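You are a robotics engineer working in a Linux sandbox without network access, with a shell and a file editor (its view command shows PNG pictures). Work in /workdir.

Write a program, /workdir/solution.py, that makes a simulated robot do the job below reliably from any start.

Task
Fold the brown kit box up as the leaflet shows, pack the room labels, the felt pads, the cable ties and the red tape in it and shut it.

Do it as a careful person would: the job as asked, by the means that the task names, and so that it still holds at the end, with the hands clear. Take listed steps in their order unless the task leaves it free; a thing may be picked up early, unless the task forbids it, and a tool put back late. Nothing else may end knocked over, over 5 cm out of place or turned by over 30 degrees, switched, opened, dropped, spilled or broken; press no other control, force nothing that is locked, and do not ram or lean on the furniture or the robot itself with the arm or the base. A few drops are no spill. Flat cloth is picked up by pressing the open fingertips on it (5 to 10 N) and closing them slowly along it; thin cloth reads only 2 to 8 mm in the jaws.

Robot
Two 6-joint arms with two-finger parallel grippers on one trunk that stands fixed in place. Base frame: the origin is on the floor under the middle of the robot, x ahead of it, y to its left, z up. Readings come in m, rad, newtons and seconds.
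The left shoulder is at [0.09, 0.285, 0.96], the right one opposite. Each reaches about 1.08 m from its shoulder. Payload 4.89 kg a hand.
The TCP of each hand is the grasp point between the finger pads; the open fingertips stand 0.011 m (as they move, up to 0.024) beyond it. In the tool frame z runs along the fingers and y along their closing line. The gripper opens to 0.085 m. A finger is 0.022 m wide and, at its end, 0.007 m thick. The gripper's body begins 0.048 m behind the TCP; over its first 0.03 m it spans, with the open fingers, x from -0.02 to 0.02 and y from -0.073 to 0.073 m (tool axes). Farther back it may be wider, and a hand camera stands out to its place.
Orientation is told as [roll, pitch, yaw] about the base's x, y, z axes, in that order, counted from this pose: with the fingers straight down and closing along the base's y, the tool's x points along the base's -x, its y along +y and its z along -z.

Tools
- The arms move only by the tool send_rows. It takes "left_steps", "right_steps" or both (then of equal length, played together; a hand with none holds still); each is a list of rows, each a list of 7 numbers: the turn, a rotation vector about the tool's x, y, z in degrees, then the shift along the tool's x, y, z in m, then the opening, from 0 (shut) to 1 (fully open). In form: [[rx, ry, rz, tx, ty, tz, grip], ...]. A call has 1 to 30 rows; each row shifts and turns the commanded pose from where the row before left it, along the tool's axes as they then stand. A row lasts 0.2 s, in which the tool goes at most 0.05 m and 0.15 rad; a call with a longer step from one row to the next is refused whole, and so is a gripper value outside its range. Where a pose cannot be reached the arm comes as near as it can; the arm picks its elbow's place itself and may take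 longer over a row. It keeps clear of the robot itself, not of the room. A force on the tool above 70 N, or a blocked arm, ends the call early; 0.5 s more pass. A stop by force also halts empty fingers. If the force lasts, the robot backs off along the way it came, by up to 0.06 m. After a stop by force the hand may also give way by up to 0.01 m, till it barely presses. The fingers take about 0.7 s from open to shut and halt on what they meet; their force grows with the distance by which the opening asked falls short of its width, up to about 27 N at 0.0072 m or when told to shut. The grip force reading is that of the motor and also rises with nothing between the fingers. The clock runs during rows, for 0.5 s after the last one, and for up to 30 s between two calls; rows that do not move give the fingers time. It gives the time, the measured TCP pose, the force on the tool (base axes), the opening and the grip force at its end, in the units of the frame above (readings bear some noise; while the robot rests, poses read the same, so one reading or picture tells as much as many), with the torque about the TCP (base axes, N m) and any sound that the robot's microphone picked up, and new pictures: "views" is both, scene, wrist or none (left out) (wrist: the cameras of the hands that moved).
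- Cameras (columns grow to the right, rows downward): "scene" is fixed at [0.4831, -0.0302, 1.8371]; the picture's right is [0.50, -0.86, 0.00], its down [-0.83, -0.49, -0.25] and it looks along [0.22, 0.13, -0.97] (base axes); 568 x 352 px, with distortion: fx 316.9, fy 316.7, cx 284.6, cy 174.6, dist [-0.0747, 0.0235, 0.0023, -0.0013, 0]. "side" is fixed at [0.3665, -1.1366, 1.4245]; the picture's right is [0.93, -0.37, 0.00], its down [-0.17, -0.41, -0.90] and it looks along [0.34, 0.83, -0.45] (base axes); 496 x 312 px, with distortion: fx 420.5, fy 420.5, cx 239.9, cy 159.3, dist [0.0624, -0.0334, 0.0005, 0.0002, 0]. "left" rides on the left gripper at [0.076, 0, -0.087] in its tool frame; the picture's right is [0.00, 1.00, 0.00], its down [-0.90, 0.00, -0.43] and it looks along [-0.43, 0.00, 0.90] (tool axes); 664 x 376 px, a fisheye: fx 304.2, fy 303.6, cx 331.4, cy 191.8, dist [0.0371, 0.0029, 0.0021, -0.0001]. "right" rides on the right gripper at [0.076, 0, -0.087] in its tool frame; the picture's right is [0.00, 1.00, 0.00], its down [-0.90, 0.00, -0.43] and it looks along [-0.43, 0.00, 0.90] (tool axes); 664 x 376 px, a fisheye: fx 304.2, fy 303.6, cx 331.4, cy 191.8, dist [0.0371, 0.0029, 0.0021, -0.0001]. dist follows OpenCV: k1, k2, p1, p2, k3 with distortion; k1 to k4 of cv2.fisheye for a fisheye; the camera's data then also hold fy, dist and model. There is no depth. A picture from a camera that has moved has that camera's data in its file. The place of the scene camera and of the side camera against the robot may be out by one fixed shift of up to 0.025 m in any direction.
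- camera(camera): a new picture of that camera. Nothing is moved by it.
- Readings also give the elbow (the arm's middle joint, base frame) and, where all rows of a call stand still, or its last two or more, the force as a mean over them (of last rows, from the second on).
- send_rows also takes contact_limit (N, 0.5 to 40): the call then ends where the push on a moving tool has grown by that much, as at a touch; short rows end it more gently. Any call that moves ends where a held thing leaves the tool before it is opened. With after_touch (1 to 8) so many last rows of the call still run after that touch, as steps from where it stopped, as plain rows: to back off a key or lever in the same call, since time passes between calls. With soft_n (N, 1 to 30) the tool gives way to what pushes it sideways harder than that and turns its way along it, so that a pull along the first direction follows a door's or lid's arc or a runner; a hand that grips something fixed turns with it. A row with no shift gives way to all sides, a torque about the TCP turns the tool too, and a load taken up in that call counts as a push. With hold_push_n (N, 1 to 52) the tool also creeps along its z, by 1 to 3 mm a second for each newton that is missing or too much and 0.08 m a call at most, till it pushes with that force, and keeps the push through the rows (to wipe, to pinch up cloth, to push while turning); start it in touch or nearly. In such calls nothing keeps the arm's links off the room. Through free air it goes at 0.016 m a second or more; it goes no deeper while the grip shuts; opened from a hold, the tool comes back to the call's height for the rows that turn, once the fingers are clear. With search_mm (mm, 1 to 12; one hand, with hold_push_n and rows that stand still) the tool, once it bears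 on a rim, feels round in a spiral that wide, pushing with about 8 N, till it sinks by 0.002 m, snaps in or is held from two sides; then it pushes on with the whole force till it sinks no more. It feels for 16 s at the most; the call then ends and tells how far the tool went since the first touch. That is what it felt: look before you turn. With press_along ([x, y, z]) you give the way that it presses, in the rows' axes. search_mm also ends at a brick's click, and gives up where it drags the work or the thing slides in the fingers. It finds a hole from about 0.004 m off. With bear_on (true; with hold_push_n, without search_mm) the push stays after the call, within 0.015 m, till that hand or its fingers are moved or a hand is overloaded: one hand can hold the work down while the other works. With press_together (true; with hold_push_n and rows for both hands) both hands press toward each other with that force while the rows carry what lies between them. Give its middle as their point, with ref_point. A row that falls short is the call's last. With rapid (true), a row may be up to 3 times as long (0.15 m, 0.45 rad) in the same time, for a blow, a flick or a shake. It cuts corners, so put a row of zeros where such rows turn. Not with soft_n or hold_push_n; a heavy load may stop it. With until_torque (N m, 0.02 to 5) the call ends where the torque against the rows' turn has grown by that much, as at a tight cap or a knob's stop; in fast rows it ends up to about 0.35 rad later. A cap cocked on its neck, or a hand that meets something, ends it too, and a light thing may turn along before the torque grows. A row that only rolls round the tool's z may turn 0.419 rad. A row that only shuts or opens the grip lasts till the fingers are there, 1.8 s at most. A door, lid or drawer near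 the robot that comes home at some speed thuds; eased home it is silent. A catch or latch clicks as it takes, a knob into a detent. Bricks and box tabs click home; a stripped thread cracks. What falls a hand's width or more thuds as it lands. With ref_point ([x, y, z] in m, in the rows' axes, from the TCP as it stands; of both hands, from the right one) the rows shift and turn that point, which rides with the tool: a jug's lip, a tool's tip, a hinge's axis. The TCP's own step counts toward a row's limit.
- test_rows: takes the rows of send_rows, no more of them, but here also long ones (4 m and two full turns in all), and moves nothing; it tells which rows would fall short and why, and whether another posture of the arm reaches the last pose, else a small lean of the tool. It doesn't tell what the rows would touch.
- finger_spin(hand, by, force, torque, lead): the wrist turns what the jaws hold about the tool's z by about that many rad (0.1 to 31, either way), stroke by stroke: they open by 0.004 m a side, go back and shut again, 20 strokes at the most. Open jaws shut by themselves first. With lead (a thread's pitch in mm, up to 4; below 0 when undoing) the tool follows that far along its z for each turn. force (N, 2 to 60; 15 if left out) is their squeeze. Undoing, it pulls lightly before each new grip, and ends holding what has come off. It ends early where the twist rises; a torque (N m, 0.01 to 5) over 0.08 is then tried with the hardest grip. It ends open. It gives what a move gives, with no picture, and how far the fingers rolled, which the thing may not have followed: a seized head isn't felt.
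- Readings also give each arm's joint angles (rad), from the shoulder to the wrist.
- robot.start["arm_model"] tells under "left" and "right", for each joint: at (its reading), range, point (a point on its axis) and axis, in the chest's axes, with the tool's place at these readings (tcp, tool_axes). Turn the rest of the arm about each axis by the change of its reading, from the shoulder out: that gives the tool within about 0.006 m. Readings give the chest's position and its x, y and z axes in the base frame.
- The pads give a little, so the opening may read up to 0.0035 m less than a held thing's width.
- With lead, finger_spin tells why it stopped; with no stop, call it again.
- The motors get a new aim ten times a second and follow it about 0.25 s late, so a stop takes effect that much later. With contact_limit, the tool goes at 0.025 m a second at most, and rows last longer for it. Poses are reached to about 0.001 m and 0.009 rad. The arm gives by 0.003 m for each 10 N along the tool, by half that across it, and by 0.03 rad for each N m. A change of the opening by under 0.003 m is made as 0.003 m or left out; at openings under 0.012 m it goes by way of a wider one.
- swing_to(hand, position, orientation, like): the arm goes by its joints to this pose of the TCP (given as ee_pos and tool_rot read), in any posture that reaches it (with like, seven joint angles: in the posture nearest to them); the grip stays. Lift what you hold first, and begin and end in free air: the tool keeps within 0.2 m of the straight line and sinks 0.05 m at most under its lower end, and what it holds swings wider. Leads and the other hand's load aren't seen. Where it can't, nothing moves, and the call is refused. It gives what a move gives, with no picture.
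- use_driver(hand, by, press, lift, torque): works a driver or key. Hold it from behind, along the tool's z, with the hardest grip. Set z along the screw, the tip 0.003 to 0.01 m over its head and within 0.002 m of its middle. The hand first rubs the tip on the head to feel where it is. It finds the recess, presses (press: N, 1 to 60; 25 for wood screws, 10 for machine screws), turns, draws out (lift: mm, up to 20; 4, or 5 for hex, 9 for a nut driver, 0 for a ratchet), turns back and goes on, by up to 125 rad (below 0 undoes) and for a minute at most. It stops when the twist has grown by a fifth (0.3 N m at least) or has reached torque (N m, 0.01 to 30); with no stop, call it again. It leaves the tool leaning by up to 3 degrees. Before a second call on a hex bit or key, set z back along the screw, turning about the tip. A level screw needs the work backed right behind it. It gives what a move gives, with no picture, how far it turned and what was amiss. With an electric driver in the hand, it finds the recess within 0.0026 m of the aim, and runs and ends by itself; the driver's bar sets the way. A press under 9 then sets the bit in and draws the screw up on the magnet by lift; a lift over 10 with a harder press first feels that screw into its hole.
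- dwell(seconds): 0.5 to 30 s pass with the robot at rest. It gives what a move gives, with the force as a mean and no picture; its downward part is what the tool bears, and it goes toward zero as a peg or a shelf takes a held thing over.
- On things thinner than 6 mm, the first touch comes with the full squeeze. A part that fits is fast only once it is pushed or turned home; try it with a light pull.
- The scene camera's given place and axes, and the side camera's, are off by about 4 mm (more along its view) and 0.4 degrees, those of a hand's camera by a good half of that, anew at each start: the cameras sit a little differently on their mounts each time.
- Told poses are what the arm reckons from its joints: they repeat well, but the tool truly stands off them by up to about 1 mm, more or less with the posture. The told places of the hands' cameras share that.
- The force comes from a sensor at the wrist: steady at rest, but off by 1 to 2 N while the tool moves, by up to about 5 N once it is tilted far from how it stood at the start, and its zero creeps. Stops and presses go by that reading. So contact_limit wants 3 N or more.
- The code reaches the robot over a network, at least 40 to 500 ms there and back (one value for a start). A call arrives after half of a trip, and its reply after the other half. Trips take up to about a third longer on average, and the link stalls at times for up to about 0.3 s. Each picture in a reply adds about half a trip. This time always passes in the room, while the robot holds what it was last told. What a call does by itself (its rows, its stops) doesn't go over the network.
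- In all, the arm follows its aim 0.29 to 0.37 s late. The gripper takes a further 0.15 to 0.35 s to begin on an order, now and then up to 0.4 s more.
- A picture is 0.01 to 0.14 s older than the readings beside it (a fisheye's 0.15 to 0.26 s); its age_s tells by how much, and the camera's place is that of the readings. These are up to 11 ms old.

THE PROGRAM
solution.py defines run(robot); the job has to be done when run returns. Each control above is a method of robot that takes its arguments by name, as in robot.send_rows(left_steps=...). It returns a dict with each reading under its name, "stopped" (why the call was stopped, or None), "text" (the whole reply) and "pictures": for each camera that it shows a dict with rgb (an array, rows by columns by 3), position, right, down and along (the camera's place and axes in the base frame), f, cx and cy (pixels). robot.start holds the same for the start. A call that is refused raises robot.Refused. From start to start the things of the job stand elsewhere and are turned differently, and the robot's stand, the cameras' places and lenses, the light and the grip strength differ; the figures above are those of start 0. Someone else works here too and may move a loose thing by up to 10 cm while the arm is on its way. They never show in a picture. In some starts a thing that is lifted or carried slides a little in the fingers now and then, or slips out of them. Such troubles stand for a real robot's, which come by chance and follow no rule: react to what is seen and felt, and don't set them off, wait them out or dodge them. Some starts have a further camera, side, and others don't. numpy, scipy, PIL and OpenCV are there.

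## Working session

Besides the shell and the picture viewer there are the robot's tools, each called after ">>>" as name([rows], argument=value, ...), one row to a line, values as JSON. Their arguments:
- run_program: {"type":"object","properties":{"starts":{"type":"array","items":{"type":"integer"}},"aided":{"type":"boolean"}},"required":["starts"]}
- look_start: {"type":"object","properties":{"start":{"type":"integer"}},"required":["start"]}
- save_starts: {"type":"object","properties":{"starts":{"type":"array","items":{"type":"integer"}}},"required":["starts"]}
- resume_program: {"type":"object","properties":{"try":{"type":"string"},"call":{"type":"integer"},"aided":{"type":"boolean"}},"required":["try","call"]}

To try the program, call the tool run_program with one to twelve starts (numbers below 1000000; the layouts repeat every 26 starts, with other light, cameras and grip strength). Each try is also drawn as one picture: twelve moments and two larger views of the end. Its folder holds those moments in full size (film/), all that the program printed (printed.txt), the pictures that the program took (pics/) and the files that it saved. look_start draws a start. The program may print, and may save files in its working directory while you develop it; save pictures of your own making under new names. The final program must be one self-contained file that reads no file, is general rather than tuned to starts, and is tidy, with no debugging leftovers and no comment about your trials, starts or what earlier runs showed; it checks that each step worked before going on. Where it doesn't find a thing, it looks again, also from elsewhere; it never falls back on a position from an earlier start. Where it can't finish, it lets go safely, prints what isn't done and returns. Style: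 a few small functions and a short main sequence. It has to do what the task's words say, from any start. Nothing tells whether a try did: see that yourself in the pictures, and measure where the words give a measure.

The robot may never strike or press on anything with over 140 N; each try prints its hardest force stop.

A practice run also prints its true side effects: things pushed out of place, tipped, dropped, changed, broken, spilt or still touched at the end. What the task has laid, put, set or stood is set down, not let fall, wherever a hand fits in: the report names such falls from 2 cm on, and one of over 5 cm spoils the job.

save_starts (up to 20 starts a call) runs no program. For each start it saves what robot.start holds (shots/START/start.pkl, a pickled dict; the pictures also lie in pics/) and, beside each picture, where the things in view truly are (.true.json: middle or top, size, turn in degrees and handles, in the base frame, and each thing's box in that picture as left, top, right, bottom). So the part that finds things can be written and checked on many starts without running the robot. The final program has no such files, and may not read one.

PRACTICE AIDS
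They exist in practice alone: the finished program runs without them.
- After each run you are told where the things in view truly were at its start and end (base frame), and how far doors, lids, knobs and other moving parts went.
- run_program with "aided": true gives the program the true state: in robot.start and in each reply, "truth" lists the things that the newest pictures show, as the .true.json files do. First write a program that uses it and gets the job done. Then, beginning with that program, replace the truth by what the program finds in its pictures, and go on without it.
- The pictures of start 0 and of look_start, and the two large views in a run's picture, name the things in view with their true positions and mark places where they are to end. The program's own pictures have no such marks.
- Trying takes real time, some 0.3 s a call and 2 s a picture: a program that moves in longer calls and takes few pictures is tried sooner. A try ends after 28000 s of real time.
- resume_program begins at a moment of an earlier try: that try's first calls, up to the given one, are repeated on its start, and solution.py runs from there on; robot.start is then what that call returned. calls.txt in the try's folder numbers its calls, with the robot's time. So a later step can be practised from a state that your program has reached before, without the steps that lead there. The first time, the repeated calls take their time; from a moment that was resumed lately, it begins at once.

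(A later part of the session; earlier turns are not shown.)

```bash
cd /workdir; cat src/f_pack.py src/g_main.py
```

```text
# ---------------------------------------------------------------- the lid

def rising(degrees):
    """The direction that points toward the lid's end and rises by an angle."""
    return rot(X, degrees) @ Y


def on_lid(wall, lid, distance, outside=0):
    """A point on the lid, so far from its hinge, for these folds of the back wall and the lid."""
    return (0, 86.5, CARD / 2) + 55 * rising(wall) + distance * rising(wall + lid) + outside * rising(wall + lid - 90)


def grab_front_wall(job, arm):
    """Steadies the box by its front wall, with the hand leaning out of the lid's way."""
    axes = rot(Y, 45) @ DOWN
    arm.travel(job.at((45, -83, 28) - 110 * axes[:, 2], axes, 40))
    arm.move([job.at((45, -83, 28), axes, 40)] + stay(2) + stay(6, 0))
    require(7 < arm.width() < 13, "the front wall is not between the fingers")


def release_front_wall(arm):
    arm.move(stay(4, 28))
    arm.back_out(130)


def open_lid(job):
    """Folds the back wall and the lid up, so that they stand open."""
    arm, holder = job.right, job.left
    look(job, arm, STATIONS["lid"][1])
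    holder.leave()
    look(job, arm, STATIONS["lid"][1], ["back wall"])
    grab_front_wall(job, holder)
    axes = tool(-rising(50), Y)

    def push(wall, lid, distance):
        return job.at(on_lid(wall, lid, distance, 2) - 11 * rising(140), axes)

    def wedge(wall, lid):
        return job.at(on_lid(wall, lid, 163) - 13 * rising(140) - 20 * rising(50), axes)

    arm.travel(job.at((0, 380, 150), axes))
    arm.move([job.at((0, 360, 9), axes), job.at((0, 318, 9), axes)] + stay(2), step=30)
    way = [wedge(*folds) for folds in ((9, 0), (20, 3), (28, 6), (36, 9))]
    way += [push(wall, 10, distance) for wall, distance in ((45, 140), (55, 135), (65, 130), (75, 125), (82, 120), (90, 120))]
    arm.move(way + [push(90, 25, 120), push(90, 38, 120)], step=30)
    job.dwell(8)
    arm.move([push(90, 20, 120)] + [push(wall, 10, 120) for wall in (90, 75, 60, 45)] + [job.at((0, 340, 130), axes)])
    release_front_wall(holder)
    park(job, arm)
    job.state.update({"back wall": 42, "lid": 18})
    look(job, holder, -100, ["back wall"])
    require(job.state["back wall"] > 25, "the lid does not stand open")


def astride_hinge(job, rise, y=89, z=48):
    """The lower finger backs the wall; the upper one bears the lid down as the hand rises."""
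    return job.at((0, y, z), tool(-rising(rise), X), 85, -Z)


def bring_lid_over(job, arm):
    def push(wall, lid, distance, rise):
        bulge = 7 * max(0, np.sin(np.radians(rise + 90 - wall - lid)))
        return job.at(on_lid(wall, lid, distance, 2 + bulge), tool(-rising(rise), X), 85, Z)

    grab_front_wall(job, job.other(arm))
    arm.travel(job.at((0, 330, 150), tool(-rising(30), X), 85))
    arm.move([push(40, 10, 100, 30)] + stay(1))
    job.state.update({"back wall": 70, "lid": 55})
    way = [(55, 12, 100, 30), (70, 14, 95, 35), (82, 16, 90, 40), (90, 22, 85, 45), (90, 35, 80, 50), (90, 48, 78, 54)]
    arm.move([push(*stop) for stop in way] + [astride_hinge(job, 57)] + stay(2), step=20)
    release_front_wall(job.other(arm))


def tuck_flap(job, arm, widest):
    """Bends the flap in, with the lid open by an angle at most, and leads it down behind the front wall."""
    slanted = tool(-rising(103), -Y)

    def on_flap(gap, flap):
        gap = min(gap, widest)
        tip = on_lid(90, 90 - gap, 163) + 28 * rising(180 - gap + flap) + CARD / 2 * rising(90 - gap + flap)
        return job.at(tip - 11 * rising(13), slanted)

    arm.travel(job.at((60, -150, 190), slanted))
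    arm.move([on_flap(32, 25)] + stay(2))
    for stop in ((28, 55), (27, 70), (27, 85), (27, 98), (25, 106), (20, 106), (16, 106), (13, 106)):
        arm.move([on_flap(*stop)] + stay(2), step=8)
    job.other(arm).move([astride_hinge(job, 76)] + stay(3), turn=3)
    arm.move([job.at((0, -105, 70), slanted), job.at((0, -105, 125), slanted)], step=20)


def press_lid(job, arm):
    axes = tool(-Z, -Y)
    arm.move([job.at((0, -70, 125), axes), job.at((0, -74, 100), axes)] + stay(2), step=20)
    zero = arm.force()
    require(not arm.move([job.at((0, -79, 64), axes)], step=4, contact_limit=15), "the flap is not behind the wall")
    for z in range(57, 35, -3):
        arm.move([job.at((0, -79, z), axes)] + stay(3))
        if arm.force()[2] - zero[2] > 30:
            break
    job.dwell(10)
    arm.move([job.at((0, -79, 70), axes), job.at((0, -130, 170), axes)], step=20)


def lid_gap(job, arm):
    """The angle by which the lid stands open, seen from the side."""
    look(job, arm, -40, ["back wall", "lid", "flap"], slant=40)
    return 180 - job.state["back wall"] - job.state["lid"]


def shut_lid(job):
    """One hand brings the lid over and backs the wall; the other tucks the flap in and presses."""
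    back, front = job.right, job.left
    gap = lid_gap(job, front) if job.state["back wall"] > 60 else 90
    if gap > 40:
        look(job, front, -100)
        bring_lid_over(job, back)
    else:
        back.travel(astride_hinge(job, 57, 160, 150))
        back.move([astride_hinge(job, 57, 105, 52), astride_hinge(job, 57)] + stay(2), step=15)
    if gap > 10:
        tuck_flap(job, front, gap)
    else:
        front.travel(job.at((0, -70, 125), tool(-Z, -Y)))
    press_lid(job, front)
    back.move([astride_hinge(job, 70, 100, 55), astride_hinge(job, 68, 160, 150)], step=20)
    park(job, back)
    job.expect(90, "back wall", "lid", "flap", "right back ear", "left back ear")
    require(lid_gap(job, front) < 6, "the lid does not stay shut")


# ---------------------------------------------------------------- packing

SLOTS = {"felt pads": (-40, 27, 0), "red tape": (-35, -32, -90), "room labels": (38, 29, 0), "cable ties": (38, -28, 0)}


def grip_over(job, arm, good, z, opening):
    """The waypoint with the fingertips across a good, so high over its foot.

    Far out to the side, where a wall may stand, the hand leans to keep the forearm in.
    """
    toward = bearing(arm.shoulder - good["place"])
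    outward = np.sign(arm.shoulder[1])
    lean = np.clip((outward * good["place"][1] - 465) / 4.5, 0, 14)
    axes = rot(X, outward * lean) @ tool(-Z, heading(toward + wrap(good["yaw"] - toward, 180)))
    return good["place"] + (job.table + 10) * Z - (z - 6 + tip_length(good["size"][1])) * axes[:, 2], axes, opening


def freest_yaw(job, view, good):
    """The way to take a round good that leaves the fingers the most room."""
    pads = np.array([(x, side * y, 0) for x in range(-14, 15, 4) for y in range(38, 56, 3) for side in (1, -1)])
    middle = good["place"] + (job.state["z"] + 15) * Z

    def room(yaw):
        spots = view.spots(middle + pads @ rot(Z, yaw).T, job.state)[None]
        return (sample(view.table, spots) + 0.8 * sample(~view.seen, spots)).mean() - 0.001 * abs(yaw - good["yaw"])

    return max(good["yaw"] + np.arange(-90, 90, 10), key=room)


def seek(job, arm, name):
    """Looks for a good from high over the tray and over the box, then with the fixed cameras."""
    for y in (-320, -60):
        point = job.point((0, y, 0))
        arm.travel(camera_over(arm, point, heading(bearing(arm.shoulder - point)), 340))
        good = find_good(job.view(arm.name, point), job.state, name)
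        if good:
            return good
    park(job, arm)
    for camera in job.fixed_cameras:
        good = find_good(job.view(camera, point, 600), job.state, name)
        if good:
            return good
    raise Trouble(f"the {name} can't be seen")


def hover(job, arm, name):
    """Brings the open hand over a good, looking until the good is seen right under it."""
    for _ in range(5):
        good = job.goods[name] or seek(job, arm, name)
        arm.travel(grip_over(job, arm, good, 115, min(good["size"][1] + 24, 85)))
        view = job.view(arm.name, good["place"], 220)
        job.goods[name] = seen = find_good(view, job.state, name)
        if seen and seen["size"][0] == seen["size"][1]:
            seen["yaw"] = freest_yaw(job, view, {**seen, "yaw": good["yaw"]})
        if seen and seen["fit"] > 0.7 and np.linalg.norm(seen["place"] - good["place"]) < 8:
            break
    require(seen, f"the {name} can't be seen")
    return seen


def is_packed(job, good):
    """Whether a good lies on the box's floor, clear of where the lid's wings and flap come down."""
    corners = good_solid(good["name"], good["size"], *good["place"][:2], good["yaw"], 0) - job.point((0, 0, 0))
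    x, y, _ = (corners @ box_frame(job.state)[0]).T
    return abs(x).max() < 87 and y.min() > -72 and y.max() < 74


def carry_good(job, arm, good):
    """Takes a good to its place in the box. Returns whether the fingers had room to take it."""
    name, width = good["name"], good["size"][1]
    x, y, turn = SLOTS[name]

    def put(z, opening):
        return *job.at((x, y, z), rot(Z, turn) @ DOWN, width)[:2], opening

    arm.travel(grip_over(job, arm, good, 70, min(width + 22, 85)), clear=0)
    if arm.move([grip_over(job, arm, good, 6, None)], step=5, contact_limit=8):
        return False
    arm.move(stay(5, 0))
    require(abs(arm.width() - width) < 5, f"the {name} is not between the fingers")
    job.goods[name] = None
    job.lifted.add(name)
    arm.travel(put(40, 0), clear=100, carrying=True)
    arm.move([put(8, 0)], step=4, contact_limit=4, carrying=True)
    require(arm.width() > width - 8, f"the {name} has slipped")
    arm.move(stay(4, width + 9) + [put(110, None)])
    job.goods[name] = {**good, "place": job.point((x, y, 0)) * (1, 1, 0), "yaw": job.state["yaw"] + turn}
    return True


def nudge_good(job, arm, good):
    """Slides a good out of a tight place, with the fingertips pressed on its top."""
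    arm.travel(grip_over(job, arm, {**good, "yaw": good["yaw"] + 90}, 70, 30), clear=0)
    require(arm.move([(arm.place - 70 * Z, None, None)], step=4, contact_limit=3), f"the {good['name']} was not felt")
    way = (job.point((0, 0, 0)) - good["place"]) * (1, 1, 0)
    start = arm.place - Z
    arm.move([(start, None, None), (start + 22 * way / np.linalg.norm(way), None, None)] + stay(1), step=5)
    arm.back_out()


def pack(job, name):
    """A good that has slipped into the box is taken up again and set down, if the fingers have room."""
    for _ in range(5):
        good = hover(job, job.left, name)
        if is_packed(job, good) and name not in job.lifted:
            return
        if not carry_good(job, job.left, good) and not is_packed(job, good):
            nudge_good(job, job.left, good)
        job.lifted.discard(name)
    raise Trouble(f"the {name} does not lie in the box")


def check_goods(job):
    """Sees once more, box and goods in one picture, that all lie inside."""
    for _ in range(3):
        look(job, job.left, -100)
        job.goods = {name: find_good(job.last_view, job.state, name) for name in GOODS}
        doubtful = [name for name, good in job.goods.items() if not (good and is_packed(job, good))]
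        for name in doubtful:
            pack(job, name)
        if not doubtful:
            return

# ---------------------------------------------------------------- the job

def let_go(job):
    """Sets down what is carried, opens the fingers and draws both hands back along them."""
    for arm in sorted((job.left, job.right), key=lambda arm: arm.pressing is not None):
        try:
            if arm.opening == 0 and arm.width() > 15:
                arm.move([(np.array([*arm.place[:2], job.table + 25]), None, None)], step=4, contact_limit=4)
            if arm.pose()[0][2] < job.table + 200:
                if arm.pressing is None:
                    arm.move(stay(2, min(max(arm.width() + 10, 30), 85)))
                arm.back_out(100)
        except (Trouble, job.robot.Refused) as trouble:
            print(f"The {arm.name} hand is not clear: {trouble}")


def attempt(job, step, *details, tries=4):
    """Does a step, and begins it again after a trouble."""
    title = " ".join([step.__name__.replace("_", " "), *details])
    for _ in range(tries):
        try:
            return step(job, *details)
        except (Trouble, job.robot.Refused) as trouble:
            print(f"{title}: {trouble}")
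            let_go(job)
    raise Trouble(title)


def run(robot):
    job = Job(robot)
    try:
        attempt(job, survey)
        for side in ("right", "left"):
            attempt(job, fold_side, side)
        for end in ("back", "front"):
            for side in ("right", "left"):
                attempt(job, fold_ear, side, end)
        attempt(job, raise_front_wall)
        attempt(job, roll_front_wall)
        attempt(job, raise_back_wall)
        for side in ("left", "right"):
            attempt(job, fold_wing, side)
        attempt(job, fold_flap)
        attempt(job, open_lid)
        for name in GOODS:
            attempt(job, pack, name)
        attempt(job, check_goods)
        attempt(job, shut_lid)
        print("The box is folded, packed and shut.")
    except Trouble as step:
        print(f"Not done: {step}, and the steps after it.")
```

```bash
cd /workdir; dev/mk; cat dev/sm; cat dev/mv; cat dev/mock.py; cat dev/sub.py
```

```text
#!/bin/bash
# summary of the latest (or given) run: troubles and large errors only
cd /workdir; n=${1:-$(ls runs | tail -1 | cut -d_ -f1)}
for d in runs/${n}_*; do echo "== $d $(tail -1 $d/calls.txt)"; python3 - $d <<'P'
import sys,re
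step=''
for l in open(sys.argv[1]+'/log.txt'):
    l=l.rstrip()
    if l.startswith('c'): step=l; continue
    m=re.search(r'err \[ *(\S+) +(\S+) +(\S+?) *\]',l)
    big=m and 'survey' not in step and (max(abs(float(m[1])),abs(float(m[2])))>2.5 or abs(float(m[3]))>1.5)
    if 'TROUBLE' in l or 'LOST' in l or big or ('!!' in l and 'held thing' not in l): print('  ',step,'|',l.strip()[:130])
P
done
#!/bin/bash
# dev/mv RUNDIR FROM TO [fields regex to keep]
cd /workdir; awk -v a=$2 -v b=$3 '{c=substr($1,2)+0} c>=a && c<=b' runs/$1/moves.txt | python3 -c "
import sys,re
keep=re.compile(r'^(${4:-.*})=')
for l in sys.stdin:
    l=re.sub(r'<\w+:\d+','',l.rstrip()); l=re.sub(r'\[0\.(\d+), (-?)0\.(\d+), 0\.(\d+)\]',r'\1,\2\3,\4',l).replace(' None','')
    l=re.sub(r'\[ *','[',re.sub(r' +',' ',l))
    print(' '.join(w for w in l.split() if '=' not in w or keep.match(w)))
"
"""Kinematic stand-in for the robot: row limits, reach, joint ranges, crude pictures drawn from the program's belief."""
import sys, os, pickle, json, glob, numpy as np, cv2
from scipy.spatial.transform import Rotation as Rot
k = int(sys.argv[1]); os.makedirs('/tmp/mock', exist_ok=True)
G = {'__name__': 'sol'}; exec(compile(open('/workdir/solution.py').read(), 'solution.py', 'exec'), G)
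os.chdir('/tmp/mock'); open('log.txt','w')
start = pickle.load(open(f'/workdir/shots/{k}/start.pkl','rb')); T = {}
for f in glob.glob(f'/workdir/shots/{k}/pics/*.true.json'):
    for t in json.load(open(f))['things']: T[t['name']] = t
R0 = np.diag([-1.,1,-1]); JOB = []
_i = G['Job'].__init__
def init(self, robot): _i(self, robot); JOB.append(self)
G['Job'].__init__ = init
def fkj(m, q):
    R, t, ax, pt = np.eye(3), np.zeros(3), [], []
    for i in (0,1,3,4,5,6):
        a, p = np.array(m['axis'][i]), np.array(m['point'][i]); ax.append(R@a); pt.append(t+R@p)
        Q = G['rot'](a, np.degrees(q[len(ax)-1]-m['at'][i])); t = t+R@(p-Q@p); R = R@Q
    p = t+R@m['tcp']
    return p+[0,0,0.96], R@np.array(m['tool_axes']).T, np.array([[*np.cross(a,p-c),*a] for a,c in zip(ax,pt)]).T
def ik(m, q, p, R):
    lo, hi = np.array([m['range'][i] for i in (0,1,3,4,5,6)]).T
    for it in range(25):
        P, Q, J = fkj(m, q); e = np.r_[p-P, Rot.from_matrix(R@Q.T).as_rotvec()]
        if np.abs(e).max() < 2e-4: break
        q = np.clip(q+np.linalg.solve(J.T@J+1e-5*np.eye(6), J.T@e).clip(-.3,.3), lo, hi)
    return q, np.abs(e).max()
def where():
    f = sys._getframe(); out = []
    while f:
        if f.f_code.co_filename == 'solution.py': out.append('%s:%d' % (f.f_code.co_name, f.f_lineno))
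        f = f.f_back
    return '<'.join(out[:4])
class Robot:
    class Refused(Exception): pass
    def __init__(s):
        s.start = dict(start, truth=list(T.values())); s.t = 0; s.calls = 0; s.pics = 0; s.warned = set()
        s.p = {h: np.array(start[h+'_ee_pos']) for h in ('left','right')}; s.R = {h: Rot.from_euler('xyz', start[h+'_tool_rot']).as_matrix()@R0 for h in s.p}
        s.w = {h: 0.085 for h in s.p}; s.q = {h: np.array(start['arm_model'][h]['at'])[[0,1,3,4,5,6]] for h in s.p}
    def warn(s, what, more):
        key = (what, where())
        if key not in s.warned: s.warned.add(key); print('  WARN', what, more, where())
    def reply(s, stopped=None):
        r = dict(stopped=stopped, text='heard: click, click', clock=s.t)
        for h in s.p:
            r.update({h+'_ee_pos': s.p[h].tolist(), h+'_tool_rot': Rot.from_matrix(s.R[h]@R0.T).as_euler('xyz').tolist(), h+'_force': [0.,0,0], h+'_moment': [0.,0,0], h+'_gripper_width': s.w[h]})
        return r
    def send_rows(s, views=None, contact_limit=None, **kw):
        s.calls += 1
        for h in s.p:
            rows = kw.get(h+'_steps') or []
            assert len(rows) <= 30
            for r in rows:
                assert np.linalg.norm(r[:3]) <= np.degrees(.15) and np.linalg.norm(r[3:6]) <= .05 and 0 <= r[6] <= 1, r
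                s.p[h] = s.p[h]+s.R[h]@r[3:6]; s.R[h] = s.R[h]@Rot.from_rotvec(r[:3], degrees=True).as_matrix(); s.w[h] = r[6]*.085; s.t += .2
                s.q[h], e = ik(start['arm_model'][h], s.q[h], s.p[h], s.R[h])
                if e > 2e-3: s.warn('unreachable '+h, (np.round(s.p[h],3), np.round(s.q[h],2)))
                elif s.q[h][2] < 0.25 or abs(s.q[h][5]) > 2.9 or abs(np.sin(s.q[h][4])) < .25: s.warn('near limit '+h, np.round(s.q[h],2))
                s.apart()
                if contact_limit and s.p[h][2]+s.R[h][2,2]*G['tip_length'](1000*s.w[h])/1000 < .7435: return s.reply('as much as was asked')
        s.t += .7
        return s.reply()
    def balls(s, h):
        w = s.w[h]*500; b = [(0,0,-55,25),(0,0,-100,40),(84,-20,-98,19),(84,20,-98,19),(0,0,-160,42),(0,0,-200,45),(0,0,-242,60)]
        for e in (1,-1): b += [(0,e*(w+3),15,8),(0,e*(w+5),-5,11),(0,e*(w+10),-25,16),(0,e*min(w+42,56),-58,18)]
        b = np.array(b, float); return s.p[h]*1000+b[:,:3]@s.R[h].T, b[:,3]
    def apart(s):
        (a, ra), (b, rb) = s.balls('left'), s.balls('right')
        d = (np.linalg.norm(a[:,None]-b[None], axis=2)-ra[:,None]-rb[None]).min()
        if d < 8: s.warn('hands close', round(d))
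    def dwell(s, seconds):
        assert .5 <= seconds <= 30; s.t += seconds; return s.reply()
    def camera(s, camera):
        s.pics += 1; job = JOB[0]
        if camera == 'scene' and s.pics == 1: return dict(stopped=None, text='', clock=s.t, pictures={camera: start['pictures'][camera]})
        pic = dict(start['pictures'][camera])
        if camera in s.p:
            R = s.R[camera]; pic.update(position=s.p[camera]+R@[.076,0,-.087], right=R@[0,1,0], down=R@[-.903,0,-.4296], along=R@[-.4296,0,.903])
        im = np.zeros(pic['rgb'].shape, np.uint8)+np.uint8([60,40,30])
        def fill(P, col):
            P = np.array(P, float); P = np.vstack([np.linspace(a,b,12) for a in P for b in P]); uv, z = G['project'](pic, P)
            if (z > 10).sum() > 3: cv2.fillConvexPoly(im, cv2.convexHull(np.round(uv[z>10]*8).astype(np.int32)), col, cv2.LINE_AA, 3)
        th, D = (-45, 636) if k in (3,24) else (0, float(os.environ.get('EDGE', 630))); Q = G['rot']([0,0,1], th)
        for d in range(0,600,100):
            for e in range(-700,600,100): fill([Q@(D+d+a,e+b,740) for a in (0,101) for b in (0,101)], (150,150,150))
        for sol in G['box_solids'](dict(job.state, z=740)): fill(sol, (160,120,80))
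        for n, col in (('room labels',(220,170,20)),('felt pads',(40,80,170)),('cable ties',(40,130,60)),('red tape',(180,35,30))):
            t = T[n]; c = np.array(t['centre'])*1000; Q = G['rot']([0,0,1], t['yaw']); sz = np.array(t['size'])*500
            g = job.goods.get(n)
            if g and np.linalg.norm(g['place'][:2]-c[:2]) > 60: c = g['place']+[0,0,752]; Q = G['rot']([0,0,1], g['yaw'])
            if n == 'red tape': fill([c+[27*np.cos(a),27*np.sin(a),z] for a in np.arange(0,6.28,.4) for z in (-9.5,9.5)], col)
            else: fill([c+Q@(sz*[a,b,z]) for a in (1,-1) for b in (1,-1) for z in (1,-1)], col)
        pic['rgb'] = im
        return dict(stopped=None, text='', clock=s.t, pictures={camera: pic})
if 'require' in G and not os.environ.get('STRICT'): G['require'] = lambda *a: None
G['MOCK'] = True; G['MOCK_T'] = T
r = Robot(); G['run'](r); print('mock done: t=%.0f calls=%d pics=%d' % (r.t, r.calls, r.pics))
def sub(p, a, b):
    p = p if '/' in p else __import__('glob').glob(f'/workdir/src/{p}_*.py')[0]
    s=open(p).read(); assert s.count(a)==1, (p, a, s.count(a)); open(p,'w').write(s.replace(a,b))
def between(p, a, b, new):
    p = p if '/' in p else __import__('glob').glob(f'/workdir/src/{p}_*.py')[0]
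    s=open(p).read(); i=s.index(a); j=s.index(b, i) if b else len(s); open(p,'w').write(s[:i]+new+s[j:])
```

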